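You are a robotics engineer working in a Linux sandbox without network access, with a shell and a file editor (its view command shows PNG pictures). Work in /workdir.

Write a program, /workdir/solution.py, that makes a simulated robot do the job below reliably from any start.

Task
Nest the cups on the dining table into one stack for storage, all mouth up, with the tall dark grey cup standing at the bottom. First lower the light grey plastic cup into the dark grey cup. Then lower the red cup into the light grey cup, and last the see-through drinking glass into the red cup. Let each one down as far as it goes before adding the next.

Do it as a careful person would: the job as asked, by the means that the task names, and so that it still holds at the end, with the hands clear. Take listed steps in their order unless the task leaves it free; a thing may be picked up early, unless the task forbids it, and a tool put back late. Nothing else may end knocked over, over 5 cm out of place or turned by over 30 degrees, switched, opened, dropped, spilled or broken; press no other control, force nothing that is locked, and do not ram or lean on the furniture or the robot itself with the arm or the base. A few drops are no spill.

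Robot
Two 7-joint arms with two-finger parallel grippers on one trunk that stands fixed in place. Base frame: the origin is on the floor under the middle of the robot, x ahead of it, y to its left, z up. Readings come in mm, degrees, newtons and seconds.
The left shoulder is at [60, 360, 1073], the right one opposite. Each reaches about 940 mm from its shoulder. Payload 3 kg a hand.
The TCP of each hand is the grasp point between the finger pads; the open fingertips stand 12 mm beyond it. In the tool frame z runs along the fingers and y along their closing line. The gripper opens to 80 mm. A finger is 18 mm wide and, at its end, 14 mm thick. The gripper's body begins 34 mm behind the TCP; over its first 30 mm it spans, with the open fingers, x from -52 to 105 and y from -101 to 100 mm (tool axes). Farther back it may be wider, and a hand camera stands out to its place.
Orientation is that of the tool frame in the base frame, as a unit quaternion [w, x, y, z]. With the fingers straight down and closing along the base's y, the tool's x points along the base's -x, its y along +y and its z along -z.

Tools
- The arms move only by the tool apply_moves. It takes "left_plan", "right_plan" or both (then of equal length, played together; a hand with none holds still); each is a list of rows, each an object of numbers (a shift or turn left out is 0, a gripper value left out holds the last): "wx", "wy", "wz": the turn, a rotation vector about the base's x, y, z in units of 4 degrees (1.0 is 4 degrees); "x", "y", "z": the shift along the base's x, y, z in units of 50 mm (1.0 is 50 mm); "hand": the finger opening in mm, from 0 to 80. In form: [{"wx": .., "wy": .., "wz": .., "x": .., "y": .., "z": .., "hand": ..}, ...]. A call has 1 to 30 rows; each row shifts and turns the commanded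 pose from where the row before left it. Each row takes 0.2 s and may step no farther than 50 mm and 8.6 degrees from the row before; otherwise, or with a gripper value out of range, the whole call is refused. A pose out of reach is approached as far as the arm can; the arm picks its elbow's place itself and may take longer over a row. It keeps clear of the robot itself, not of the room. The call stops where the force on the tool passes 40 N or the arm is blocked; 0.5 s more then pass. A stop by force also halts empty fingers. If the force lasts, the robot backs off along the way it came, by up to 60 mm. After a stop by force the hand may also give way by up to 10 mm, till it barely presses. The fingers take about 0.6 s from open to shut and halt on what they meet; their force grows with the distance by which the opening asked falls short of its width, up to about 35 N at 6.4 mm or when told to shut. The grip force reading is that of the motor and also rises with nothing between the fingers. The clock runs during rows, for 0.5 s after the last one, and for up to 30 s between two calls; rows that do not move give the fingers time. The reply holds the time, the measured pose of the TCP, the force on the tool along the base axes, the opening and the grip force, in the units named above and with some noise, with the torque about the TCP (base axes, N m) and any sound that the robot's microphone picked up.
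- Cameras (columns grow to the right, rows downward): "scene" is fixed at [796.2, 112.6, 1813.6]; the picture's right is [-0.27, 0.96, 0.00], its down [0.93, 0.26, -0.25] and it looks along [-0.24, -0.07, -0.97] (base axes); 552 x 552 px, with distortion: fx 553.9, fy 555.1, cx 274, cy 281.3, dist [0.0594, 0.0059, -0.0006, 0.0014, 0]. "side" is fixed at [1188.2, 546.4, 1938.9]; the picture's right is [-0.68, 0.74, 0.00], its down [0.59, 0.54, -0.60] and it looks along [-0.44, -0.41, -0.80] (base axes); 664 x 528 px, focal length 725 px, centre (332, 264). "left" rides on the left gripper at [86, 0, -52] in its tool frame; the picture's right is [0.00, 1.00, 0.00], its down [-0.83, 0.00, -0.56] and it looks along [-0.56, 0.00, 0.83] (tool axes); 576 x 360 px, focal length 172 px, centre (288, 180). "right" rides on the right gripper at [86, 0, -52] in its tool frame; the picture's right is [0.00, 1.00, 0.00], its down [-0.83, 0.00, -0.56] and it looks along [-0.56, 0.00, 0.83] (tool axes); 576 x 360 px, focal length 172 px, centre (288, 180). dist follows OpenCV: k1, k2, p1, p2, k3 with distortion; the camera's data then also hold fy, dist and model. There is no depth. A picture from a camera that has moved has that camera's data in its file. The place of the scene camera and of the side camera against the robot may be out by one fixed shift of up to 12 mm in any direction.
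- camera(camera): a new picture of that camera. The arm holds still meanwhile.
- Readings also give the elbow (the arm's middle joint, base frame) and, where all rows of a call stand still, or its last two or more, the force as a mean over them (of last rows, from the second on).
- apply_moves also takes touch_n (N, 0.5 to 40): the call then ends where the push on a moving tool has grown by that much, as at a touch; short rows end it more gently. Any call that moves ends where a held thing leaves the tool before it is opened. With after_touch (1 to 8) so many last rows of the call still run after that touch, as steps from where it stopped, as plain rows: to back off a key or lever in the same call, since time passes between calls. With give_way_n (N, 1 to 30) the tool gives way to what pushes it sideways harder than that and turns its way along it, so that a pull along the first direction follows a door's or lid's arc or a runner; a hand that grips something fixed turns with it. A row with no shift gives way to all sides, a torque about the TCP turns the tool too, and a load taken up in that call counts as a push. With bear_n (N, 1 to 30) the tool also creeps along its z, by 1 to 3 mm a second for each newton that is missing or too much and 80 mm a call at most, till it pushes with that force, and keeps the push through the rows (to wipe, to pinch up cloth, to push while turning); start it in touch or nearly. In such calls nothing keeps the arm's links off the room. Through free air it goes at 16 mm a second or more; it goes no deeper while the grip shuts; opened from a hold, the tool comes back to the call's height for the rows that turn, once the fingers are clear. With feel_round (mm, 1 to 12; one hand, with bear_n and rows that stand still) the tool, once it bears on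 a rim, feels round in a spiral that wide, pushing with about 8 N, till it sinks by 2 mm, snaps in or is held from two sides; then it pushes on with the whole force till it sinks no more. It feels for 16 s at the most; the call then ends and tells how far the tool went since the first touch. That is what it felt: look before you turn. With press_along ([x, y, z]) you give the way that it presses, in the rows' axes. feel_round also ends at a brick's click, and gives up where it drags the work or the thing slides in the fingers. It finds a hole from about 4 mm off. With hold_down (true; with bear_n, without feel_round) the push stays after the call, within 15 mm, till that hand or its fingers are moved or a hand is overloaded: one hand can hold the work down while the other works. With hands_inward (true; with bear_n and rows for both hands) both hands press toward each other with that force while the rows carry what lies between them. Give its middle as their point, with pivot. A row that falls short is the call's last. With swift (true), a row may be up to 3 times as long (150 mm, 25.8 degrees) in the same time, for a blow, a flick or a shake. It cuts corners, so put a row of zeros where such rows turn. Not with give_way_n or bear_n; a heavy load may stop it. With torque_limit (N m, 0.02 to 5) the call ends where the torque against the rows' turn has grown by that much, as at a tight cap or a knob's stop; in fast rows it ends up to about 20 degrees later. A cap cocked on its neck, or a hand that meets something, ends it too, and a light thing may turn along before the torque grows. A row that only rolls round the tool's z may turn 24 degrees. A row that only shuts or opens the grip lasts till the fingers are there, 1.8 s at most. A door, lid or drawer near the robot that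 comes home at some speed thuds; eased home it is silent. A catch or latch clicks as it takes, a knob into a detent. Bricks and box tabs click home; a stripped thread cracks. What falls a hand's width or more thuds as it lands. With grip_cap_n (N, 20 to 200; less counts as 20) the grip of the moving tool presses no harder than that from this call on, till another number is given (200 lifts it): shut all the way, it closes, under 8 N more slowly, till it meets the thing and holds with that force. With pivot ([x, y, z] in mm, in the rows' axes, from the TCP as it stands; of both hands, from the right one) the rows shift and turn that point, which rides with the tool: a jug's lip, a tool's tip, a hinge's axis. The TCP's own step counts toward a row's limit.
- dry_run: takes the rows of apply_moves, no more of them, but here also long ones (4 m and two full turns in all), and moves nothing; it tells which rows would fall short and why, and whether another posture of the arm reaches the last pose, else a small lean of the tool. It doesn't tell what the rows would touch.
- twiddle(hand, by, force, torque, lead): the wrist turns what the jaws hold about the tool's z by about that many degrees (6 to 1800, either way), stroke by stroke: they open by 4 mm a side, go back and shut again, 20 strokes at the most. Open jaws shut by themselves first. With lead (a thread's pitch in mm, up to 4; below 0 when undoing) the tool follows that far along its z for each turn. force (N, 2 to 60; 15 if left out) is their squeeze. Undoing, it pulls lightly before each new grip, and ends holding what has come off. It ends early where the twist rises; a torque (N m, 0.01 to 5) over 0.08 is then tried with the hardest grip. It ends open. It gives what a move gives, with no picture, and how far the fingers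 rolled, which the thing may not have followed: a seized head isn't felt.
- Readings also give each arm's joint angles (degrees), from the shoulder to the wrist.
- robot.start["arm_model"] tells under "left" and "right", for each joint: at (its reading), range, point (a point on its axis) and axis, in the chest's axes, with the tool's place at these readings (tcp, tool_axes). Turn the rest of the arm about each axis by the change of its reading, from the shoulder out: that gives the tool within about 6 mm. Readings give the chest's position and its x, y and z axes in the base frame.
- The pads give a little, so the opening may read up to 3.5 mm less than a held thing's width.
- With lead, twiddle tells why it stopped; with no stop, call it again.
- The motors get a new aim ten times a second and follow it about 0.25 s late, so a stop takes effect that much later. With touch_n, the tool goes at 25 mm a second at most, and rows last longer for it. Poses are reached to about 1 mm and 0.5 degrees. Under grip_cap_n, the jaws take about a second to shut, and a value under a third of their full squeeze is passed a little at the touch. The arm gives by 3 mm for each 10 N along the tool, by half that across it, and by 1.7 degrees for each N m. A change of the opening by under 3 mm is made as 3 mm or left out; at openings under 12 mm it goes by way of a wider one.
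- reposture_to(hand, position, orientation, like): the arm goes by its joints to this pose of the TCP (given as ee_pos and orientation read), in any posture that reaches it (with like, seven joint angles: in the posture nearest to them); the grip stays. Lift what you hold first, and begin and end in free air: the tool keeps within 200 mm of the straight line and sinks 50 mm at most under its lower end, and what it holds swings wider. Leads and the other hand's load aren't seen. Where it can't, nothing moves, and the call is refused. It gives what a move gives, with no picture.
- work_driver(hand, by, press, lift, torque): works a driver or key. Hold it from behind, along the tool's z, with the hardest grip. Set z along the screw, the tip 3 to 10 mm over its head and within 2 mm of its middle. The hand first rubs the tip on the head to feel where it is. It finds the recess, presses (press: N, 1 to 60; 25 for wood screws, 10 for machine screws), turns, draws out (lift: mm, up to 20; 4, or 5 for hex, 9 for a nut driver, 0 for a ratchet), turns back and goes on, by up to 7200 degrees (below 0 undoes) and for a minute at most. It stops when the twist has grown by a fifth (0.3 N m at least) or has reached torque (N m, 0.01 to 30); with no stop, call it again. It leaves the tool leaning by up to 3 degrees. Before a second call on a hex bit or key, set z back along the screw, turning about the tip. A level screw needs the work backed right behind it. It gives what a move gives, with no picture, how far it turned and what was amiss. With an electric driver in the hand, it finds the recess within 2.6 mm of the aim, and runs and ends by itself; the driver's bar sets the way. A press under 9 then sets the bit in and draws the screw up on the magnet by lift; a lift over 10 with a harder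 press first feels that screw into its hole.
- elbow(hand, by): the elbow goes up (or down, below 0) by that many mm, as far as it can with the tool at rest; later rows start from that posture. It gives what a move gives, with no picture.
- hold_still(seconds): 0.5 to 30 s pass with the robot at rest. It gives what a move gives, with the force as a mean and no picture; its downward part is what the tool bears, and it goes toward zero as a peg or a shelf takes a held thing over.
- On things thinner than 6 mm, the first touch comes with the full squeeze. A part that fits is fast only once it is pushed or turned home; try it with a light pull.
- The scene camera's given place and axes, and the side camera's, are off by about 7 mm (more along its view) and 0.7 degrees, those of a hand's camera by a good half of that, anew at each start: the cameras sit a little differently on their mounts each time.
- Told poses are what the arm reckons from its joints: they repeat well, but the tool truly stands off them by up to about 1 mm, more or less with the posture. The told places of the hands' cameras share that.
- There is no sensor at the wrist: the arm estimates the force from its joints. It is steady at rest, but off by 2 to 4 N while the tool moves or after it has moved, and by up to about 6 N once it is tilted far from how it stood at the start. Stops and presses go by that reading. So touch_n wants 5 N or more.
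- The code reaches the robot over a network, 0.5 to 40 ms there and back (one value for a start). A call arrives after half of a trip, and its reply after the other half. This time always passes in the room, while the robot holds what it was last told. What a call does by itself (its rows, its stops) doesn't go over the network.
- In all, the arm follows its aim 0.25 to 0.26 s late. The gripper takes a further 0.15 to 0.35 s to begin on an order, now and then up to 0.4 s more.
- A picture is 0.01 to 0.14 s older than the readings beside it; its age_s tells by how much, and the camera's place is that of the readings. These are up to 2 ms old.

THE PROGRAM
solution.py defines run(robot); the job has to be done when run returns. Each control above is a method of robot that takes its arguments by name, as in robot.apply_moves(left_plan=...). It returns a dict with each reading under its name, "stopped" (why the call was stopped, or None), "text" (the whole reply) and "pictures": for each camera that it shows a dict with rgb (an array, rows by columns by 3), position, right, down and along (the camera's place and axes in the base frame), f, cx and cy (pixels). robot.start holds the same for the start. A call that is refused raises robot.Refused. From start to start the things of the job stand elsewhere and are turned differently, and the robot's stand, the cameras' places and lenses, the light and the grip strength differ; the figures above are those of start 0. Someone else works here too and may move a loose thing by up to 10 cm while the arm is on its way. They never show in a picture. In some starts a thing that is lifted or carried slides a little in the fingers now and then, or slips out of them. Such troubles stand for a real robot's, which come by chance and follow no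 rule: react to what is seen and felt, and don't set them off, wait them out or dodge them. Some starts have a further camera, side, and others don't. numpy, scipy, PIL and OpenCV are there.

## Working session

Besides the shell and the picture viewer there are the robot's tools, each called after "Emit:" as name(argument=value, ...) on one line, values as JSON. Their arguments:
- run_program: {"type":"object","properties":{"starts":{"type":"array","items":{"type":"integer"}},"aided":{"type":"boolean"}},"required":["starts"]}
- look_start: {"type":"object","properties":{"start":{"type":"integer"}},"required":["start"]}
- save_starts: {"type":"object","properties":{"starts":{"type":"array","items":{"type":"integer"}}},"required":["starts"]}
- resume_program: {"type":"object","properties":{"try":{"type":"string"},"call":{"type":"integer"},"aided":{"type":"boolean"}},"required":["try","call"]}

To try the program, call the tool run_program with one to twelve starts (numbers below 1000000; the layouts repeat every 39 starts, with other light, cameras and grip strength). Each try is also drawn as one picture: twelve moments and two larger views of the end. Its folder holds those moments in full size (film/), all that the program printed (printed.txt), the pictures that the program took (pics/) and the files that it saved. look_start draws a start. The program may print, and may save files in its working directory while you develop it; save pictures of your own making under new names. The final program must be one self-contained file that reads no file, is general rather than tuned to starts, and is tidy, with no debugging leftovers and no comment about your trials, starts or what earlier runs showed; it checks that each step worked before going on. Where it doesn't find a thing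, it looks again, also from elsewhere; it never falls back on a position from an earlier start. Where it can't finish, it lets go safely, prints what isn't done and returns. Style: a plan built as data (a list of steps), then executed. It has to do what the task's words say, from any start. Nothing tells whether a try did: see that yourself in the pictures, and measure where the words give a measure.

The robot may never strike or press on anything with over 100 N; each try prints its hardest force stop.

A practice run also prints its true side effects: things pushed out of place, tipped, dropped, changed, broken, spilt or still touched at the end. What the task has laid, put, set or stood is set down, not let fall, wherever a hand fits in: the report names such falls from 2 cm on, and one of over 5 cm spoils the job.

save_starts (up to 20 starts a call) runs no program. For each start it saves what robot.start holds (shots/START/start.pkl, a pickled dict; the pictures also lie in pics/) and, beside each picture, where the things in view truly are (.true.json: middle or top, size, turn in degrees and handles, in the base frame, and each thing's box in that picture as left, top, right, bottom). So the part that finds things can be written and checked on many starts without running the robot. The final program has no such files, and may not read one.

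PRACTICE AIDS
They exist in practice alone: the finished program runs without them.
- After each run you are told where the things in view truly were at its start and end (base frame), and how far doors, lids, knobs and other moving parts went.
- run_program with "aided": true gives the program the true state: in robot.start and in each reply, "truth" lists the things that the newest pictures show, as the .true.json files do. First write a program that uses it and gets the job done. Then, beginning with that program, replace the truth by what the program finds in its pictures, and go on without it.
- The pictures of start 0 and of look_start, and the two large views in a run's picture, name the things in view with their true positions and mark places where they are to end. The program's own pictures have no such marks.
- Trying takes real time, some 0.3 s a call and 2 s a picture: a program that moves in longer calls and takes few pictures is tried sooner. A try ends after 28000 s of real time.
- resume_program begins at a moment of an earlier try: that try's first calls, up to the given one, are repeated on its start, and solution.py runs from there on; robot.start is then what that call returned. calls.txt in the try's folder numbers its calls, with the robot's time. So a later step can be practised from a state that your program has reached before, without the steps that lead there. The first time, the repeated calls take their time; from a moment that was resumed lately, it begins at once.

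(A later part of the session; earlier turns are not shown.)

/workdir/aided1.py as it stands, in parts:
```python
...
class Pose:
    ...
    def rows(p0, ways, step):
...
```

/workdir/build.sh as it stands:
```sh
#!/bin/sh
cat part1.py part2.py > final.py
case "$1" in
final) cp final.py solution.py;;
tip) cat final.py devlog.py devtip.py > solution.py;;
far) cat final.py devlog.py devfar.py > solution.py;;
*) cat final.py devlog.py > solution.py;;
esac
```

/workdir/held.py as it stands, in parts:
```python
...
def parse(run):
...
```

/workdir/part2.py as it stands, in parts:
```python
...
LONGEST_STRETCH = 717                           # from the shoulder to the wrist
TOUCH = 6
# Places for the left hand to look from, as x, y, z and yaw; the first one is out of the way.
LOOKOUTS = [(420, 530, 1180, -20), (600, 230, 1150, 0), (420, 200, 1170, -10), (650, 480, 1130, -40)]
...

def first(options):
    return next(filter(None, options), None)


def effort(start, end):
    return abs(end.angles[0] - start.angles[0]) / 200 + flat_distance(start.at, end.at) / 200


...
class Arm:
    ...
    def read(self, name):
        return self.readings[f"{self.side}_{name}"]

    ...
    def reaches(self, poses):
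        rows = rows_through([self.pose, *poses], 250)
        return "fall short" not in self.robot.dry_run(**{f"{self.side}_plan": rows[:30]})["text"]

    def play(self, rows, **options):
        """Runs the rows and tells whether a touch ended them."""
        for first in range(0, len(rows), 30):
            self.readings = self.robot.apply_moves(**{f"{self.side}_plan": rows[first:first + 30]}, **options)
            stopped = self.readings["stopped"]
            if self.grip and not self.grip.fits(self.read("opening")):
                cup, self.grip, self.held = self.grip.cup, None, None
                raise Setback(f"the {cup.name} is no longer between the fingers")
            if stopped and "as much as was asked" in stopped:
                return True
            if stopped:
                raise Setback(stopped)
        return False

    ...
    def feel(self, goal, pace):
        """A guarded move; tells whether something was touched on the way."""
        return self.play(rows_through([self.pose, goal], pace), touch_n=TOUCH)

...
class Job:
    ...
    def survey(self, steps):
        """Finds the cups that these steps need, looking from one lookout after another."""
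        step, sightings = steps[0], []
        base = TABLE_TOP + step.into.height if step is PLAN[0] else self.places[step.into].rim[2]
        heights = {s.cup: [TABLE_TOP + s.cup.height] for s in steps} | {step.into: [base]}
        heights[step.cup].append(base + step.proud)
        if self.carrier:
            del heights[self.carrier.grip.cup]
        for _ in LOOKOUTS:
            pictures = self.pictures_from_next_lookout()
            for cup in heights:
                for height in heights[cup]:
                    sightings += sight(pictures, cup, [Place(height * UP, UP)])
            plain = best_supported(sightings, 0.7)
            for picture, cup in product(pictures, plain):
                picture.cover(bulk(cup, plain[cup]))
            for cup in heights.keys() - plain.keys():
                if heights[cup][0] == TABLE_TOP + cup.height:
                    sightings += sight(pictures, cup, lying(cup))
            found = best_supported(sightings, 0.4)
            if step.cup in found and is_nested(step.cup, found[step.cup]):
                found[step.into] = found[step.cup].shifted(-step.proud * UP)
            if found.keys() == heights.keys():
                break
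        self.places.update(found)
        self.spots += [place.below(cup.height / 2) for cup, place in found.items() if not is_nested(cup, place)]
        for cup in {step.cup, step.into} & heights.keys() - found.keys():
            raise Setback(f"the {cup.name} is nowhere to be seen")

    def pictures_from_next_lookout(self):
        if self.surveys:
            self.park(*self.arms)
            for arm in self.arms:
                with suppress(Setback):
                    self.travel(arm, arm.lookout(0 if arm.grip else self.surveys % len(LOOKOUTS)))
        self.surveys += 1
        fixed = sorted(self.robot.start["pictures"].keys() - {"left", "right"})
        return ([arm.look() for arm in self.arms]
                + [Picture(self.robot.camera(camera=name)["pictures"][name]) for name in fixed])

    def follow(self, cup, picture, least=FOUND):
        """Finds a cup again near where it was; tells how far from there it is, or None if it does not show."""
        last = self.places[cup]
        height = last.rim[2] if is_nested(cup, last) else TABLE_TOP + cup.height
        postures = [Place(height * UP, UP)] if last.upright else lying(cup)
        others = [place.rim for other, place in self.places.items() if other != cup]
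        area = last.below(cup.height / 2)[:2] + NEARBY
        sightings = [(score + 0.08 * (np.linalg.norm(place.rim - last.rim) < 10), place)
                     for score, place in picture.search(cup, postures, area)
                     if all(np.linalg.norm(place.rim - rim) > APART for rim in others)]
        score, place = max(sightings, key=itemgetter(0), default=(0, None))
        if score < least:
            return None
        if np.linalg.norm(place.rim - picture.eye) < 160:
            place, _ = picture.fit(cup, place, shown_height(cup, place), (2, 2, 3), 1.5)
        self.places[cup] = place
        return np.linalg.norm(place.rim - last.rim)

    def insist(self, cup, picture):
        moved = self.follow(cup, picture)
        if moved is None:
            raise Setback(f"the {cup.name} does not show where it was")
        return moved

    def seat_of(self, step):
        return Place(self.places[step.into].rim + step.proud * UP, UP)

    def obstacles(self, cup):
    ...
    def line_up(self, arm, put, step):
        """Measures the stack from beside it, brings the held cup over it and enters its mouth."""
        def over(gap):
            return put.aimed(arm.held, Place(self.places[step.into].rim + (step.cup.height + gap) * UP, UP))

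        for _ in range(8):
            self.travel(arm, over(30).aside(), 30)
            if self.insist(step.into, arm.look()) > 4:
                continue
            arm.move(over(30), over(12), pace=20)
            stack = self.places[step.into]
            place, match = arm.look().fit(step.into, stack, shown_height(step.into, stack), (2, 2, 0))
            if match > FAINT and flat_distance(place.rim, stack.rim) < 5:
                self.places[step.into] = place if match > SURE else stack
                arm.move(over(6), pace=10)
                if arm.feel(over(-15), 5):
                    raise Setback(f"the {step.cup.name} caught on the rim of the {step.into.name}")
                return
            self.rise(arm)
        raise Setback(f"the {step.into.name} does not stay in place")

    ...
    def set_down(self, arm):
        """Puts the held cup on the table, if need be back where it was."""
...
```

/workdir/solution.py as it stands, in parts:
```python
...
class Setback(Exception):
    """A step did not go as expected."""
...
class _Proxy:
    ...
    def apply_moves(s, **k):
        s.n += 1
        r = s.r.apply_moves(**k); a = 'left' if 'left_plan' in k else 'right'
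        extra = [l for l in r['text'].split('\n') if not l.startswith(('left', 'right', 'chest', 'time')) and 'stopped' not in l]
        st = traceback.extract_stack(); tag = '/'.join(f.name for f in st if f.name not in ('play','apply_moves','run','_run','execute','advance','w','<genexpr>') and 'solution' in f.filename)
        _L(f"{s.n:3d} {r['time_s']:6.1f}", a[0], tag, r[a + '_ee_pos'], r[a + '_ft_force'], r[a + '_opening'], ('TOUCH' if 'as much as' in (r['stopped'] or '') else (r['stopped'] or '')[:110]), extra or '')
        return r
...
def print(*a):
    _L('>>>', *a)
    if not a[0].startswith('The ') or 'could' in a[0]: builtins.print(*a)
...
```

```bash
cd /workdir && python - <<'E'
s=open('part2.py').read()
def rep(a,b):
    global s
    assert s.count(a)==1,(s.count(a),a)
    s=s.replace(a,b)
rep('''        for first in range(0, len(rows), 30):
            self.readings = self.robot.apply_moves(**{f"{self.side}_plan": rows[first:first + 30]}, **options)
''','''        for start in range(0, len(rows), MOST_ROWS):
            self.readings = self.robot.apply_moves(**{f"{self.side}_plan": rows[start:start + MOST_ROWS]}, **options)
''')
rep('''rows[:30]})["text"]''','''rows[:MOST_ROWS]})["text"]''')
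rep('''TOUCH = 6
''','''TOUCH = 6                                       # the push that ends a guarded move
MOST_ROWS = 30                                  # in one call
''')
rep('''        for cup in {step.cup, step.into} & heights.keys() - found.keys():
            raise Setback(f"the {cup.name} is nowhere to be seen")
''','''        missing = [cup for cup in (step.cup, step.into) if cup in heights and cup not in found]
        if missing:
            raise Setback(f"the {missing[0].name} is nowhere to be seen")
''')
rep('''        """Finds a cup again near where it was; tells how far from there it is, or None if it does not show."""''',
    '''        """Finds a cup again, by preference where it was; tells how far it has moved, or None if it does not show."""''')
rep('''    def insist(self, cup, picture):
''','''    def insist(self, cup, picture):
        """Like follow, for a cup that has to show."""
''')
rep('''def first(options):
''','''def first(options):
    """The first option that is not None."""
''')
rep('''def effort(start, end):
''','''def effort(start, end):
    """The cost of going from one pose to another."""
''')
rep('''    def pictures_from_next_lookout(self):
''','''    def pictures_from_next_lookout(self):
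        """A picture from every camera; from the second time on, the hands first go to another viewpoint."""
''')
rep('''    def seat_of(self, step):
''','''    def seat_of(self, step):
        """Where the step's cup is once it is all the way down."""
''')
open('part2.py','w').write(s)
E
./build.sh final; awk 'length>120' solution.py; python -m pyflakes solution.py 2>&1 | head; grep -n -i -E "start [0-9]|trial run|debug|truth|open\(|pickle|TODO" solution.py; sed -n '/^class Job/,/# ---- planning/p' solution.py
```

```text
python3.13: No module named pyflakes
class Job:
    def __init__(self, robot):
        self.robot = robot
        self.arms = [Arm(robot, "left"), Arm(robot, "right")]
        self.places = {}            # where the stack's top cup and the cups on the table were last seen
        self.spots = []             # where a cup has been on the table, so that there is room for one
        self.shunned = []           # spots that are too far away or have something on them
        self.surveys = 0

    @property
    def carrier(self):
        return next((arm for arm in self.arms if arm.grip), None)

    # ---- knowing where things are

    def survey(self, steps):
        """Finds the cups that these steps need, looking from one lookout after another."""
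        step, sightings = steps[0], []
        base = TABLE_TOP + step.into.height if step is PLAN[0] else self.places[step.into].rim[2]
        heights = {s.cup: [TABLE_TOP + s.cup.height] for s in steps} | {step.into: [base]}
        heights[step.cup].append(base + step.proud)
        if self.carrier:
            del heights[self.carrier.grip.cup]
        for _ in LOOKOUTS:
            pictures = self.pictures_from_next_lookout()
            for cup in heights:
                for height in heights[cup]:
                    sightings += sight(pictures, cup, [Place(height * UP, UP)])
            plain = best_supported(sightings, 0.7)
            for picture, cup in product(pictures, plain):
                picture.cover(bulk(cup, plain[cup]))
            for cup in heights.keys() - plain.keys():
                if heights[cup][0] == TABLE_TOP + cup.height:
                    sightings += sight(pictures, cup, lying(cup))
            found = best_supported(sightings, 0.4)
            if step.cup in found and is_nested(step.cup, found[step.cup]):
                found[step.into] = found[step.cup].shifted(-step.proud * UP)
            if found.keys() == heights.keys():
                break
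        self.places.update(found)
        self.spots += [place.below(cup.height / 2) for cup, place in found.items() if not is_nested(cup, place)]
        missing = [cup for cup in (step.cup, step.into) if cup in heights and cup not in found]
        if missing:
            raise Setback(f"the {missing[0].name} is nowhere to be seen")

    def pictures_from_next_lookout(self):
        """A picture from every camera; from the second time on, the hands first go to another viewpoint."""
        if self.surveys:
            self.park(*self.arms)
            for arm in self.arms:
                with suppress(Setback):
                    self.travel(arm, arm.lookout(0 if arm.grip else self.surveys % len(LOOKOUTS)))
        self.surveys += 1
        fixed = sorted(self.robot.start["pictures"].keys() - {"left", "right"})
        return ([arm.look() for arm in self.arms]
                + [Picture(self.robot.camera(camera=name)["pictures"][name]) for name in fixed])

    def follow(self, cup, picture, least=FOUND):
        """Finds a cup again, by preference where it was; tells how far it has moved, or None if it does not show."""
        last = self.places[cup]
        height = last.rim[2] if is_nested(cup, last) else TABLE_TOP + cup.height
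        postures = [Place(height * UP, UP)] if last.upright else lying(cup)
        others = [place.rim for other, place in self.places.items() if other != cup]
        area = last.below(cup.height / 2)[:2] + NEARBY
        sightings = [(score + 0.08 * (np.linalg.norm(place.rim - last.rim) < 10), place)
                     for score, place in picture.search(cup, postures, area)
                     if all(np.linalg.norm(place.rim - rim) > APART for rim in others)]
        score, place = max(sightings, key=itemgetter(0), default=(0, None))
        if score < least:
            return None
        if np.linalg.norm(place.rim - picture.eye) < 160:
            place, _ = picture.fit(cup, place, shown_height(cup, place), (2, 2, 3), 1.5)
        self.places[cup] = place
        return np.linalg.norm(place.rim - last.rim)

    def insist(self, cup, picture):
        """Like follow, for a cup that has to show."""
        moved = self.follow(cup, picture)
        if moved is None:
            raise Setback(f"the {cup.name} does not show where it was")
        return moved

    def seat_of(self, step):
        """Where the step's cup is once it is all the way down."""
        return Place(self.places[step.into].rim + step.proud * UP, UP)

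    def obstacles(self, cup):
        """Points on all the cups but this one."""
        return np.concatenate([bulk(other, place) for other, place in self.places.items() if other != cup])

    def travel_height(self, carried=None):
        """The TCP's height at which the hand, and the cup that it carries, pass over everything."""
        tops = [bulk(cup, place)[:, 2].max() for cup, place in self.places.items() if cup != carried]
        return max(tops + [TABLE_TOP + DARK.height]) + (carried.height + 20 if carried else 80)

    # ---- planning
```

```bash
cd /workdir && python - <<'E'
s=open('part2.py').read()
a='''                if arm.feel(over(-15), 5):
                    raise Setback(f"the {step.cup.name} caught on the rim of the {step.into.name}")
'''
b='''                if arm.feel(over(-15), 5):
                    self.set_down(arm)
                    raise Setback(f"the {step.cup.name} caught on the rim of the {step.into.name}")
'''
assert s.count(a)==1; s=s.replace(a,b)
a='''        """Measures the stack from beside it, brings the held cup over it and enters its mouth."""
'''
b='''        """Measures the stack from beside it, brings the held cup over it and enters its mouth.

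        A cup that catches on the rim is set down, to be gripped anew.
        """
'''
assert s.count(a)==1; s=s.replace(a,b)
open('part2.py','w').write(s)
E
./build.sh final; awk 'length>120' solution.py; python - <<'E'
import ast,re
src=open('solution.py').read(); t=ast.parse(src)
names=[n.name for n in ast.walk(t) if isinstance(n,(ast.FunctionDef,ast.ClassDef))]+[a.asname or a.name for n in ast.walk(t) if isinstance(n,(ast.Import,ast.ImportFrom)) for a in n.names]+re.findall(r'^([A-Z_]+) =',src,re.M)
print('unused:',[n for n in names if len(re.findall(r'\b'+n+r'\b',src))<2], len(src.splitlines()))
E
tail -12 solution.py; md5sum solution.py
```

```text
unused: ['run'] 1032
                self.park(*self.arms)
                return True
        return False


def run(robot):
    job = Job(robot)
    undone = job.execute(PLAN)
    if not job.clear_away():
        print("Not done: the hands are not clear.")
    for step in undone:
        print(f"Not done: the {step.cup.name} is not in the {step.into.name}.")
01ea58384303a08362b7b957af3ac648  solution.py
```

Emit:
run_program(starts=[236,237,238,1001,1002,1003,1004,1005,1006,1007,1008,1009])

```text
start 236: the program ran to its end; ended at 269 s after 126 calls; force stops 0; side effects: none; picture: runs/018_start236/film.png
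truly, at the start (base frame, mm): plastic cup middle [709.0, 79.0, 814.0], turned 53.0 degrees; tall plastic cup middle [592.0, 126.0, 824.0], turned 135.0 degrees; plastic cup middle [803.0, 216.0, 805.0], turned 123.0 degrees; drinking glass middle [899.0, -113.0, 813.0], turned 102.0 degrees; bottle cap middle [485.0, 183.0, 767.0], turned 135.0 degrees
truly, at the end (base frame, mm): plastic cup middle [592.0, 129.0, 886.0], turned 22.0 degrees; tall plastic cup middle [592.0, 129.0, 824.0], turned 135.0 degrees; plastic cup middle [593.0, 129.0, 939.0], turned 22.0 degrees; drinking glass middle [975.0, -48.0, 813.0], turned 98.0 degrees
truly, parts that move: keyboard delete key slides from 0 (shut) to 2 (open) mm: -0 at the start, -0 to -0 on the way, -0 at the end; keyboard zero key slides from 0 (shut) to 2 (open) mm: -0 at the start, -0 to -0 on the way, -0 at the end; keyboard nine key slides from 0 (shut) to 2 (open) mm: -0 at the start, -0 to -0 on the way, -0 at the end; keyboard enter key slides from 0 (shut) to 2 (open) mm: -0 at the start, -0 to -0 on the way, -0 at the end; keyboard p key slides from 0 (shut) to 2 (open) mm: -0 at the start, -0 to -0 on the way, -0 at the end; keyboard eight key slides from 0 (shut) to 2 (open) mm: -0 at the start, -0 to -0 on the way, -0 at the end; keyboard seven key slides from 0 (shut) to 2 (open) mm: -0 at the start, -0 to -0 on the way, -0 at the end; keyboard six key slides from 0 (shut) to 2 (open) mm: -0 at the start, -0 to -0 on the way, -0 at the end
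The light grey cup is in the dark grey cup.
The red cup is in the light grey cup.
Setback: no arm can get hold of the drinking glass.
Setback: no arm can get hold of the drinking glass.
Setback: no arm can get hold of the drinking glass.
Setback: no arm can get hold of the drinking glass.
Setback: no arm can get hold of the drinking glass.
Setback: no arm can get hold of the drinking glass.
Not done: the drinking glass is not in the red cup.

start 237: the program ran to its end; ended at 146 s after 105 calls; force stops 0; side effects: none; picture: runs/018_start237/film.png
truly, at the start (base frame, mm): plastic cup middle [654.0, 67.0, 814.0], turned 120.0 degrees; tall plastic cup middle [515.0, 132.0, 824.0], turned -46.0 degrees; plastic cup middle [711.0, 221.0, 805.0], turned -65.0 degrees; drinking glass middle [778.0, -31.0, 813.0], turned -117.0 degrees; lid middle [699.0, 405.0, 816.0], turned 135.0 degrees; modelling clay tub middle [699.0, 405.0, 789.0], turned 135.0 degrees; charging cable middle [614.0, 434.0, 740.0]; bottle cap middle [415.0, 183.0, 767.0], turned 135.0 degrees
truly, at the end (base frame, mm): plastic cup middle [513.0, 134.0, 882.0], turned 90.0 degrees; tall plastic cup middle [513.0, 134.0, 824.0], turned -51.0 degrees; plastic cup middle [514.0, 134.0, 933.0], turned -57.0 degrees; drinking glass middle [514.0, 134.0, 975.0], turned -155.0 degrees
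truly, parts that move: keyboard delete key slides from 0 (shut) to 2 (open) mm: -0 at the start, -0 to -0 on the way, -0 at the end; keyboard zero key slides from 0 (shut) to 2 (open) mm: -0 at the start, -0 to -0 on the way, -0 at the end; keyboard nine key slides from 0 (shut) to 2 (open) mm: -0 at the start, -0 to -0 on the way, -0 at the end; keyboard p key slides from 0 (shut) to 2 (open) mm: -0 at the start, -0 to -0 on the way, -0 at the end; keyboard enter key slides from 0 (shut) to 2 (open) mm: -0 at the start, -0 to -0 on the way, -0 at the end; keyboard eight key slides from 0 (shut) to 2 (open) mm: -0 at the start, -0 to -0 on the way, -0 at the end; keyboard shift key slides from 0 (shut) to 2 (open) mm: -0 at the start, -0 to -0 on the way, -0 at the end; keyboard seven key slides from 0 (shut) to 2 (open) mm: -0 at the start, -0 to -0 on the way, -0 at the end
The light grey cup is in the dark grey cup.
The red cup is in the light grey cup.
The drinking glass is in the red cup.

start 238: the program ran to its end; ended at 144 s after 106 calls; force stops 0; side effects: none; picture: runs/018_start238/film.png
truly, at the start (base frame, mm): plastic cup middle [637.0, 122.0, 814.0], turned -87.0 degrees; tall plastic cup middle [486.0, 161.0, 824.0], turned 135.0 degrees; plastic cup middle [680.0, 274.0, 805.0], turned -59.0 degrees; drinking glass middle [724.0, 7.0, 813.0], turned -87.0 degrees; lid middle [664.0, 440.0, 816.0], turned 135.0 degrees; modelling clay tub middle [664.0, 440.0, 789.0], turned 135.0 degrees
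truly, at the end (base frame, mm): plastic cup middle [486.0, 162.0, 884.0], turned -89.0 degrees; tall plastic cup middle [486.0, 162.0, 824.0], turned 132.0 degrees; plastic cup middle [487.0, 162.0, 935.0], turned -52.0 degrees; drinking glass middle [486.0, 162.0, 977.0], turned -88.0 degrees; lid middle [664.0, 440.0, 816.0], turned 135.0 degrees
truly, parts that move: keyboard delete key slides from 0 (shut) to 2 (open) mm: -0 at the start, -0 to -0 on the way, -0 at the end; keyboard zero key slides from 0 (shut) to 2 (open) mm: -0 at the start, -0 to -0 on the way, -0 at the end; keyboard enter key slides from 0 (shut) to 2 (open) mm: -0 at the start, -0 to -0 on the way, -0 at the end; keyboard nine key slides from 0 (shut) to 2 (open) mm: -0 at the start, -0 to -0 on the way, -0 at the end; keyboard p key slides from 0 (shut) to 2 (open) mm: -0 at the start, -0 to -0 on the way, -0 at the end; keyboard eight key slides from 0 (shut) to 2 (open) mm: -0 at the start, -0 to -0 on the way, -0 at the end; keyboard shift key slides from 0 (shut) to 2 (open) mm: -0 at the start, -0 to -0 on the way, -0 at the end; keyboard seven key slides from 0 (shut) to 2 (open) mm: -0 at the start, -0 to -0 on the way, -0 at the end
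The light grey cup is in the dark grey cup.
The red cup is in the light grey cup.
The drinking glass is in the red cup.

start 1001: the program ran to its end; ended at 146 s after 115 calls; force stops 0; side effects: none; picture: runs/018_start1001/film.png
truly, at the start (base frame, mm): plastic cup middle [447.0, -351.0, 814.0], turned -89.0 degrees; tall plastic cup middle [408.0, -230.0, 824.0], turned 90.0 degrees; plastic cup middle [657.0, -295.0, 805.0], turned 45.0 degrees; drinking glass middle [480.0, -574.0, 813.0], turned -70.0 degrees; bottle cap middle [373.0, -114.0, 767.0], turned 90.0 degrees
truly, at the end (base frame, mm): plastic cup middle [410.0, -233.0, 885.0], turned -100.0 degrees; tall plastic cup middle [409.0, -233.0, 824.0], turned 116.0 degrees; plastic cup middle [410.0, -233.0, 936.0], turned 47.0 degrees; drinking glass middle [410.0, -234.0, 978.0], turned -23.0 degrees
truly, parts that move: keyboard delete key slides from 0 (shut) to 2 (open) mm: -0 at the start, -0 to -0 on the way, -0 at the end; keyboard zero key slides from 0 (shut) to 2 (open) mm: -0 at the start, -0 to -0 on the way, -0 at the end; keyboard nine key slides from 0 (shut) to 2 (open) mm: -0 at the start, -0 to -0 on the way, -0 at the end; keyboard p key slides from 0 (shut) to 2 (open) mm: -0 at the start, -0 to -0 on the way, -0 at the end; keyboard enter key slides from 0 (shut) to 2 (open) mm: -0 at the start, -0 to -0 on the way, -0 at the end; keyboard eight key slides from 0 (shut) to 2 (open) mm: -0 at the start, -0 to -0 on the way, -0 at the end; keyboard shift key slides from 0 (shut) to 2 (open) mm: -0 at the start, -0 to -0 on the way, -0 at the end; keyboard right key slides from 0 (shut) to 2 (open) mm: -0 at the start, -0 to -0 on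 the way, -0 at the end
The light grey cup is in the dark grey cup.
The red cup is in the light grey cup.
The drinking glass is in the red cup.

start 1002: the program ran to its end; ended at 184 s after 121 calls; force stops 0; side effects: none; picture: runs/018_start1002/film.png
truly, at the start (base frame, mm): plastic cup middle [642.0, 65.0, 814.0], turned 46.0 degrees; tall plastic cup middle [515.0, 118.0, 824.0], turned 49.0 degrees; plastic cup middle [759.0, 252.0, 805.0], turned 144.0 degrees; drinking glass middle [808.0, -99.0, 813.0], turned 108.0 degrees; bottle cap middle [415.0, 183.0, 767.0], turned 135.0 degrees
truly, at the end (base frame, mm): plastic cup middle [518.0, 121.0, 884.0], turned 40.0 degrees; tall plastic cup middle [518.0, 121.0, 824.0], turned 44.0 degrees; plastic cup middle [518.0, 121.0, 936.0], turned 107.0 degrees; drinking glass middle [517.0, 120.0, 977.0], turned 74.0 degrees
truly, parts that move: keyboard delete key slides from 0 (shut) to 2 (open) mm: -0 at the start, -0 to -0 on the way, -0 at the end; keyboard zero key slides from 0 (shut) to 2 (open) mm: -0 at the start, -0 to -0 on the way, -0 at the end; keyboard nine key slides from 0 (shut) to 2 (open) mm: -0 at the start, -0 to -0 on the way, -0 at the end; keyboard p key slides from 0 (shut) to 2 (open) mm: -0 at the start, -0 to -0 on the way, -0 at the end; keyboard enter key slides from 0 (shut) to 2 (open) mm: -0 at the start, -0 to -0 on the way, -0 at the end; keyboard eight key slides from 0 (shut) to 2 (open) mm: -0 at the start, -0 to -0 on the way, -0 at the end; keyboard shift key slides from 0 (shut) to 2 (open) mm: -0 at the start, -0 to -0 on the way, -0 at the end; keyboard right key slides from 0 (shut) to 2 (open) mm: -0 at the start,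 -0 to -0 on the way, -0 at the end
The light grey cup is in the dark grey cup.
The red cup is in the light grey cup.
Setback: the drinking glass is no longer between the fingers.
The drinking glass is in the red cup.

start 1003: the program ran to its end; ended at 146 s after 99 calls; force stops 0; side effects: none; picture: runs/018_start1003/film.png
truly, at the start (base frame, mm): plastic cup middle [693.0, -85.0, 814.0], turned -58.0 degrees; tall plastic cup middle [581.0, -19.0, 824.0], turned 121.0 degrees; plastic cup middle [785.0, 129.0, 805.0], turned 105.0 degrees; drinking glass middle [803.0, -189.0, 813.0], turned -93.0 degrees; bottle cap middle [485.0, 42.0, 767.0], turned 135.0 degrees; lid middle [770.0, 264.0, 816.0], turned 135.0 degrees
truly, at the end (base frame, mm): plastic cup middle [584.0, -19.0, 885.0], turned -141.0 degrees; tall plastic cup middle [584.0, -19.0, 824.0], turned 116.0 degrees; plastic cup middle [584.0, -19.0, 935.0], turned 107.0 degrees; drinking glass middle [583.0, -18.0, 977.0], turned -48.0 degrees
truly, parts that move: keyboard delete key slides from 0 (shut) to 2 (open) mm: -0 at the start, -0 to -0 on the way, -0 at the end; keyboard zero key slides from 0 (shut) to 2 (open) mm: -0 at the start, -0 to -0 on the way, -0 at the end; keyboard nine key slides from 0 (shut) to 2 (open) mm: -0 at the start, -0 to -0 on the way, -0 at the end; keyboard eight key slides from 0 (shut) to 2 (open) mm: -0 at the start, -0 to -0 on the way, -0 at the end; keyboard seven key slides from 0 (shut) to 2 (open) mm: -0 at the start, -0 to -0 on the way, -0 at the end; keyboard p key slides from 0 (shut) to 2 (open) mm: -0 at the start, -0 to -0 on the way, -0 at the end; keyboard six key slides from 0 (shut) to 2 (open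) mm: -0 at the start, -0 to -0 on the way, -0 at the end; keyboard o key slides from 0 (shut) to 2 (open) mm: -0 at the start, -0 to -0 on the way, -0 at the end
The light grey cup is in the dark grey cup.
The red cup is in the light grey cup.
The drinking glass is in the red cup.

start 1004: the program ran to its end; ended at 145 s after 102 calls; force stops 0; side effects: none; picture: runs/018_start1004/film.png
truly, at the start (base frame, mm): plastic cup middle [701.0, 130.0, 814.0], turned -140.0 degrees; tall plastic cup middle [521.0, 197.0, 824.0], turned 135.0 degrees; plastic cup middle [689.0, 329.0, 805.0], turned -39.0 degrees; drinking glass middle [824.0, -39.0, 813.0], turned -17.0 degrees; lid middle [699.0, 476.0, 816.0], turned 135.0 degrees; bottle cap middle [415.0, 254.0, 767.0], turned 135.0 degrees; modelling clay tub middle [699.0, 476.0, 789.0], turned 135.0 degrees; charging cable middle [614.0, 505.0, 740.0]
truly, at the end (base frame, mm): plastic cup middle [521.0, 199.0, 885.0], turned -121.0 degrees; tall plastic cup middle [521.0, 199.0, 824.0], turned 135.0 degrees; plastic cup middle [521.0, 199.0, 935.0], turned -53.0 degrees; drinking glass middle [520.0, 199.0, 977.0], turned -26.0 degrees
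truly, parts that move: keyboard delete key slides from 0 (shut) to 2 (open) mm: -0 at the start, -0 to -0 on the way, -0 at the end; keyboard zero key slides from 0 (shut) to 2 (open) mm: -0 at the start, -0 to -0 on the way, -0 at the end; keyboard nine key slides from 0 (shut) to 2 (open) mm: -0 at the start, -0 to -0 on the way, -0 at the end; keyboard p key slides from 0 (shut) to 2 (open) mm: -0 at the start, -0 to -0 on the way, -0 at the end; keyboard enter key slides from 0 (shut) to 2 (open) mm: -0 at the start, -0 to -0 on the way, -0 at the end; keyboard eight key slides from 0 (shut) to 2 (open) mm: -0 at the start, -0 to -0 on the way, -0 at the end; keyboard o key slides from 0 (shut) to 2 (open) mm: -0 at the start, -0 to -0 on the way, -0 at the end; keyboard seven key slides from 0 (shut) to 2 (open) mm: -0 at the start, -0 to -0 on the way, -0 at the end
The light grey cup is in the dark grey cup.
The red cup is in the light grey cup.
The drinking glass is in the red cup.

start 1005: the program ran to its end; ended at 139 s after 101 calls; force stops 0; side effects: none; picture: runs/018_start1005/film.png
truly, at the start (base frame, mm): plastic cup middle [651.0, 49.0, 814.0], turned 134.0 degrees; tall plastic cup middle [520.0, 153.0, 824.0], turned -57.0 degrees; plastic cup middle [674.0, 243.0, 805.0], turned -124.0 degrees; drinking glass middle [728.0, -103.0, 813.0], turned 143.0 degrees; lid middle [629.0, 405.0, 816.0], turned 135.0 degrees; door key middle [745.0, 91.0, 762.0], turned 145.0 degrees; modelling clay tub middle [629.0, 405.0, 789.0], turned 135.0 degrees; screwdriver middle [777.0, 123.0, 771.0], turned -97.0 degrees
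truly, at the end (base frame, mm): plastic cup middle [520.0, 153.0, 885.0], turned 160.0 degrees; tall plastic cup middle [520.0, 153.0, 824.0], turned -50.0 degrees; plastic cup middle [520.0, 153.0, 936.0], turned -159.0 degrees; drinking glass middle [520.0, 153.0, 979.0], turned -166.0 degrees; lid middle [629.0, 405.0, 816.0], turned 135.0 degrees
truly, parts that move: keyboard delete key slides from 0 (shut) to 2 (open) mm: -0 at the start, -0 to -0 on the way, -0 at the end; keyboard enter key slides from 0 (shut) to 2 (open) mm: -0 at the start, -0 to -0 on the way, -0 at the end; keyboard shift key slides from 0 (shut) to 2 (open) mm: -0 at the start, -0 to -0 on the way, -0 at the end; keyboard zero key slides from 0 (shut) to 2 (open) mm: -0 at the start, -0 to -0 on the way, -0 at the end; keyboard nine key slides from 0 (shut) to 2 (open) mm: -0 at the start, -0 to -0 on the way, -0 at the end; keyboard p key slides from 0 (shut) to 2 (open) mm: -0 at the start, -0 to -0 on the way, -0 at the end; keyboard eight key slides from 0 (shut) to 2 (open) mm: -0 at the start, -0 to -0 on the way, -0 at the end; keyboard o key slides from 0 (shut) to 2 (open) mm: -0 at the start, -0 to -0 on the way, -0 at the end
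The light grey cup is in the dark grey cup.
The red cup is in the light grey cup.
The drinking glass is in the red cup.

start 1006: the program ran to its end; ended at 348 s after 140 calls; force stops 0; side effects: none; picture: runs/018_start1006/film.png
truly, at the start (base frame, mm): plastic cup middle [743.0, 71.0, 814.0], turned -7.0 degrees; tall plastic cup middle [592.0, 126.0, 824.0], turned 135.0 degrees; plastic cup middle [776.0, 223.0, 805.0], turned 163.0 degrees; drinking glass middle [847.0, -3.0, 813.0], turned -161.0 degrees; bottle cap middle [485.0, 183.0, 767.0], turned 135.0 degrees
truly, at the end (base frame, mm): plastic cup middle [591.0, 128.0, 884.0], turned -9.0 degrees; tall plastic cup middle [591.0, 128.0, 824.0], turned 135.0 degrees; plastic cup middle [591.0, 128.0, 937.0], turned 130.0 degrees; drinking glass middle [950.0, -52.0, 794.0], turned -117.0 degrees
truly, parts that move: keyboard delete key slides from 0 (shut) to 2 (open) mm: -0 at the start, -0 to -0 on the way, -0 at the end; keyboard enter key slides from 0 (shut) to 2 (open) mm: -0 at the start, -0 to -0 on the way, -0 at the end; keyboard shift key slides from 0 (shut) to 2 (open) mm: -0 at the start, -0 to -0 on the way, -0 at the end; keyboard zero key slides from 0 (shut) to 2 (open) mm: -0 at the start, -0 to -0 on the way, -0 at the end; keyboard nine key slides from 0 (shut) to 2 (open) mm: -0 at the start, -0 to -0 on the way, -0 at the end; keyboard eight key slides from 0 (shut) to 2 (open) mm: -0 at the start, -0 to -0 on the way, -0 at the end; keyboard p key slides from 0 (shut) to 2 (open) mm: -0 at the start, -0 to -0 on the way, -0 at the end; keyboard o key slides from 0 (shut) to 2 (open) mm: -0 at the start, -0 to -0 on the way, -0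 at the end
The light grey cup is in the dark grey cup.
The red cup is in the light grey cup.
Setback: the drinking glass is no longer between the fingers.
Setback: no arm can get hold of the drinking glass.
Setback: no arm can get hold of the drinking glass.
Setback: no arm can get hold of the drinking glass.
Setback: no arm can get hold of the drinking glass.
Setback: no arm can get hold of the drinking glass.
Not done: the drinking glass is not in the red cup.

start 1007: the program ran to its end; ended at 152 s after 111 calls; force stops 0; side effects: none; picture: runs/018_start1007/film.png
truly, at the start (base frame, mm): plastic cup middle [634.0, 105.0, 814.0], turned -66.0 degrees; tall plastic cup middle [477.0, 158.0, 824.0], turned -23.0 degrees; plastic cup middle [689.0, 315.0, 805.0], turned -166.0 degrees; drinking glass middle [783.0, -28.0, 813.0], turned 112.0 degrees; lid middle [664.0, 440.0, 816.0], turned 135.0 degrees; bottle cap middle [379.0, 219.0, 767.0], turned 135.0 degrees; modelling clay tub middle [664.0, 440.0, 789.0], turned 135.0 degrees; charging cable middle [579.0, 470.0, 740.0]
truly, at the end (base frame, mm): plastic cup middle [476.0, 158.0, 885.0], turned -53.0 degrees; tall plastic cup middle [476.0, 158.0, 824.0], turned -22.0 degrees; plastic cup middle [476.0, 158.0, 935.0], turned -164.0 degrees; drinking glass middle [476.0, 159.0, 978.0], turned 138.0 degrees; lid middle [664.0, 440.0, 816.0], turned 135.0 degrees
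truly, parts that move: keyboard delete key slides from 0 (shut) to 2 (open) mm: -0 at the start, -0 to -0 on the way, -0 at the end; keyboard zero key slides from 0 (shut) to 2 (open) mm: -0 at the start, -0 to -0 on the way, -0 at the end; keyboard p key slides from 0 (shut) to 2 (open) mm: -0 at the start, -0 to -0 on the way, -0 at the end; keyboard enter key slides from 0 (shut) to 2 (open) mm: -0 at the start, -0 to -0 on the way, -0 at the end; keyboard nine key slides from 0 (shut) to 2 (open) mm: -0 at the start, -0 to -0 on the way, -0 at the end; keyboard eight key slides from 0 (shut) to 2 (open) mm: -0 at the start, -0 to -0 on the way, -0 at the end; keyboard shift key slides from 0 (shut) to 2 (open) mm: -0 at the start, -0 to -0 on the way, -0 at the end; keyboard down key slides from 0 (shut) to 2 (open) mm: -0 at the start, -0 to -0 on the way, -0 at the end
The light grey cup is in the dark grey cup.
The red cup is in the light grey cup.
The drinking glass is in the red cup.

start 1008: the program ran to its end; ended at 147 s after 108 calls; force stops 0; side effects: none; picture: runs/018_start1008/film.png
truly, at the start (base frame, mm): plastic cup middle [646.0, 94.0, 814.0], turned 152.0 degrees; tall plastic cup middle [521.0, 197.0, 824.0], turned 135.0 degrees; plastic cup middle [745.0, 332.0, 805.0], turned 18.0 degrees; drinking glass middle [763.0, -30.0, 813.0], turned -115.0 degrees; lid middle [699.0, 476.0, 816.0], turned 135.0 degrees; bottle cap middle [415.0, 254.0, 767.0], turned 135.0 degrees; modelling clay tub middle [699.0, 476.0, 789.0], turned 135.0 degrees; charging cable middle [614.0, 505.0, 740.0]
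truly, at the end (base frame, mm): plastic cup middle [521.0, 198.0, 885.0], turned 131.0 degrees; tall plastic cup middle [521.0, 198.0, 824.0], turned 131.0 degrees; plastic cup middle [522.0, 198.0, 936.0], turned 18.0 degrees; drinking glass middle [521.0, 199.0, 979.0], turned -139.0 degrees
truly, parts that move: keyboard delete key slides from 0 (shut) to 2 (open) mm: -0 at the start, -0 to -0 on the way, -0 at the end; keyboard zero key slides from 0 (shut) to 2 (open) mm: -0 at the start, -0 to -0 on the way, -0 at the end; keyboard nine key slides from 0 (shut) to 2 (open) mm: -0 at the start, -0 to -0 on the way, -0 at the end; keyboard p key slides from 0 (shut) to 2 (open) mm: -0 at the start, -0 to -0 on the way, -0 at the end; keyboard eight key slides from 0 (shut) to 2 (open) mm: -0 at the start, -0 to -0 on the way, -0 at the end; keyboard enter key slides from 0 (shut) to 2 (open) mm: -0 at the start, -0 to -0 on the way, -0 at the end; keyboard o key slides from 0 (shut) to 2 (open) mm: -0 at the start, -0 to -0 on the way, -0 at the end; keyboard shift key slides from 0 (shut) to 2 (open) mm: -0 at the start, -0 to -0 on the way, -0 at the end
The light grey cup is in the dark grey cup.
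The red cup is in the light grey cup.
The drinking glass is in the red cup.

start 1009: the program ran to its end; ended at 155 s after 114 calls; force stops 0; side effects: none; picture: runs/018_start1009/film.png
truly, at the start (base frame, mm): plastic cup middle [627.0, 118.0, 814.0], turned -94.0 degrees; tall plastic cup middle [521.0, 197.0, 824.0], turned 135.0 degrees; plastic cup middle [704.0, 247.0, 805.0], turned 42.0 degrees; drinking glass middle [889.0, -136.0, 813.0], turned -142.0 degrees; lid middle [699.0, 476.0, 816.0], turned 135.0 degrees; modelling clay tub middle [699.0, 476.0, 789.0], turned 135.0 degrees; charging cable middle [614.0, 505.0, 740.0]; bottle cap middle [415.0, 254.0, 767.0], turned 135.0 degrees
truly, at the end (base frame, mm): plastic cup middle [522.0, 199.0, 885.0], turned -111.0 degrees; tall plastic cup middle [522.0, 199.0, 824.0], turned 136.0 degrees; plastic cup middle [522.0, 199.0, 936.0], turned 29.0 degrees; drinking glass middle [525.0, 198.0, 977.0], turned -169.0 degrees
truly, parts that move: keyboard delete key slides from 0 (shut) to 2 (open) mm: -0 at the start, -0 to -0 on the way, -0 at the end; keyboard zero key slides from 0 (shut) to 2 (open) mm: -0 at the start, -0 to -0 on the way, -0 at the end; keyboard nine key slides from 0 (shut) to 2 (open) mm: -0 at the start, -0 to -0 on the way, -0 at the end; keyboard p key slides from 0 (shut) to 2 (open) mm: -0 at the start, -0 to -0 on the way, -0 at the end; keyboard eight key slides from 0 (shut) to 2 (open) mm: -0 at the start, -0 to -0 on the way, -0 at the end; keyboard enter key slides from 0 (shut) to 2 (open) mm: -0 at the start, -0 to -0 on the way, -0 at the end; keyboard shift key slides from 0 (shut) to 2 (open) mm: -0 at the start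, -0 to -0 on the way, -0 at the end; keyboard four key slides from 0 (shut) to 2 (open) mm: -0 at the start, -0 to -0 on the way, -0 at the end
The light grey cup is in the dark grey cup.
The red cup is in the light grey cup.
The drinking glass is in the red cup.
```

View /workdir/runs/018_start1006/film.png

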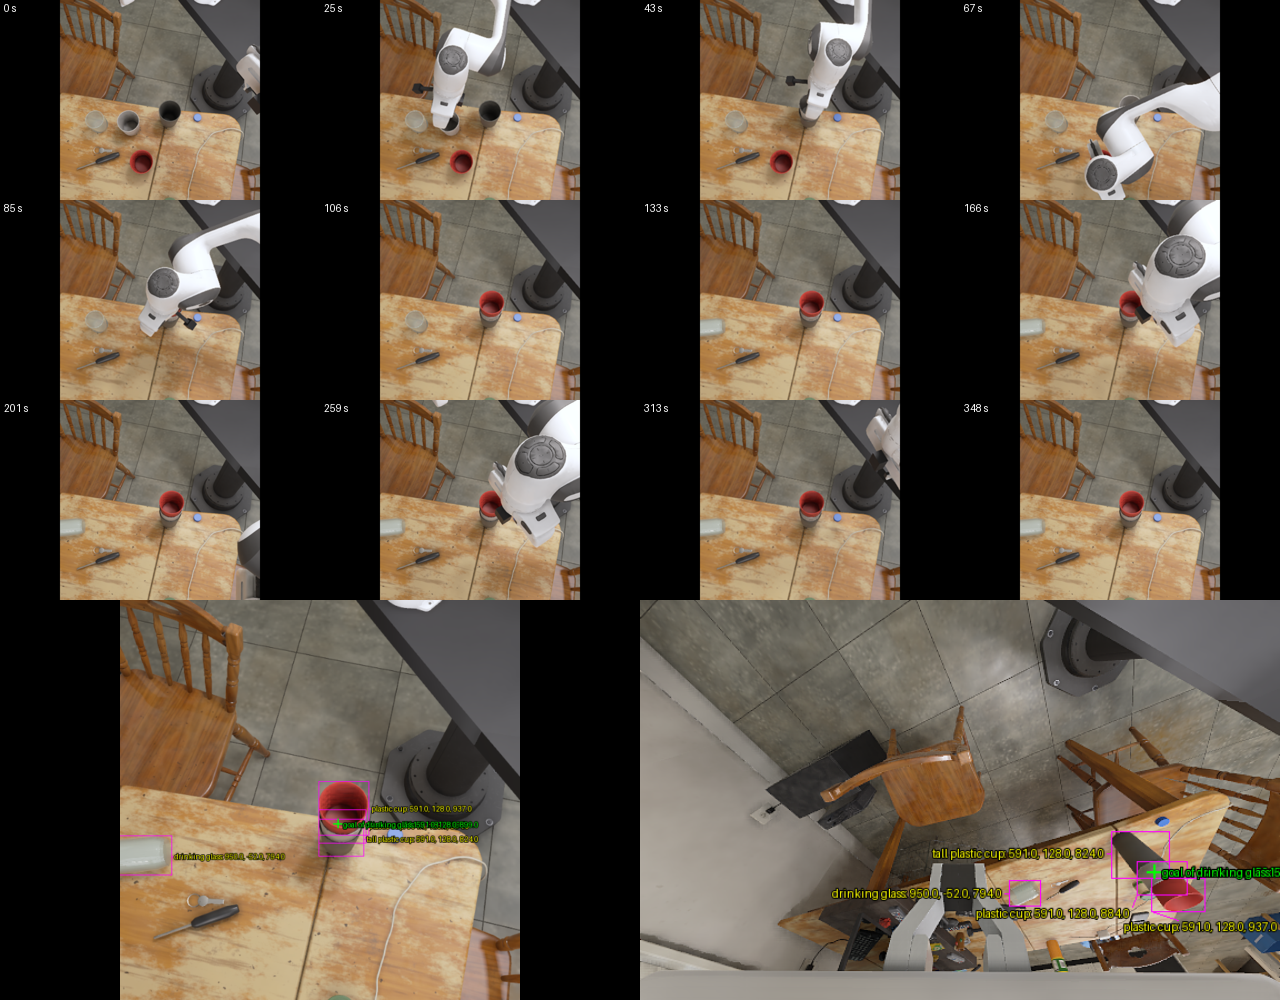

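```bash
cd /workdir && cp solution.py solution_v3.py && cp part1.py part1_v3.py && cp part2.py part2_v3.py && grep -c . runs/018_start1001/calls.txt && sed -n 14,50p runs/018_start1001/calls.txt | cut -c1-110
```

```text
115
14 30.6 s apply_moves
15 31.7 s apply_moves
16 33.6 s apply_moves
17 33.6 s camera
18 33.9 s dry_run
19 36.0 s apply_moves
20 36.0 s camera
21 37.9 s apply_moves
22 37.9 s camera
23 38.9 s apply_moves
24 40.4 s apply_moves
25 41.9 s apply_moves
26 43.6 s apply_moves
27 43.7 s camera
28 44.9 s apply_moves
29 46.4 s apply_moves
30 47.2 s apply_moves
31 49.1 s apply_moves
32 49.1 s camera
33 50.5 s apply_moves
34 51.6 s apply_moves
35 52.3 s apply_moves
36 54.2 s apply_moves
37 54.2 s camera
38 55.6 s apply_moves
39 57.1 s apply_moves
40 57.8 s apply_moves
41 60.5 s apply_moves
42 60.5 s camera
43 61.9 s apply_moves
44 63.0 s apply_moves
45 64.1 s apply_moves
46 64.8 s apply_moves
47 66.3 s apply_moves
48 67.8 s apply_moves
49 68.5 s apply_moves
50 68.5 s camera
```

```bash
cd /workdir && md5sum solution.py solution_v3.py && wc -l solution.py && ls runs | tail -15
```

```text
01ea58384303a08362b7b957af3ac648  solution.py
01ea58384303a08362b7b957af3ac648  solution_v3.py
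1032 solution.py
017_start233
017_start234
017_start235
018_start1001
018_start1002
018_start1003
018_start1004
018_start1005
018_start1006
018_start1007
018_start1008
018_start1009
018_start236
018_start237
018_start238
```

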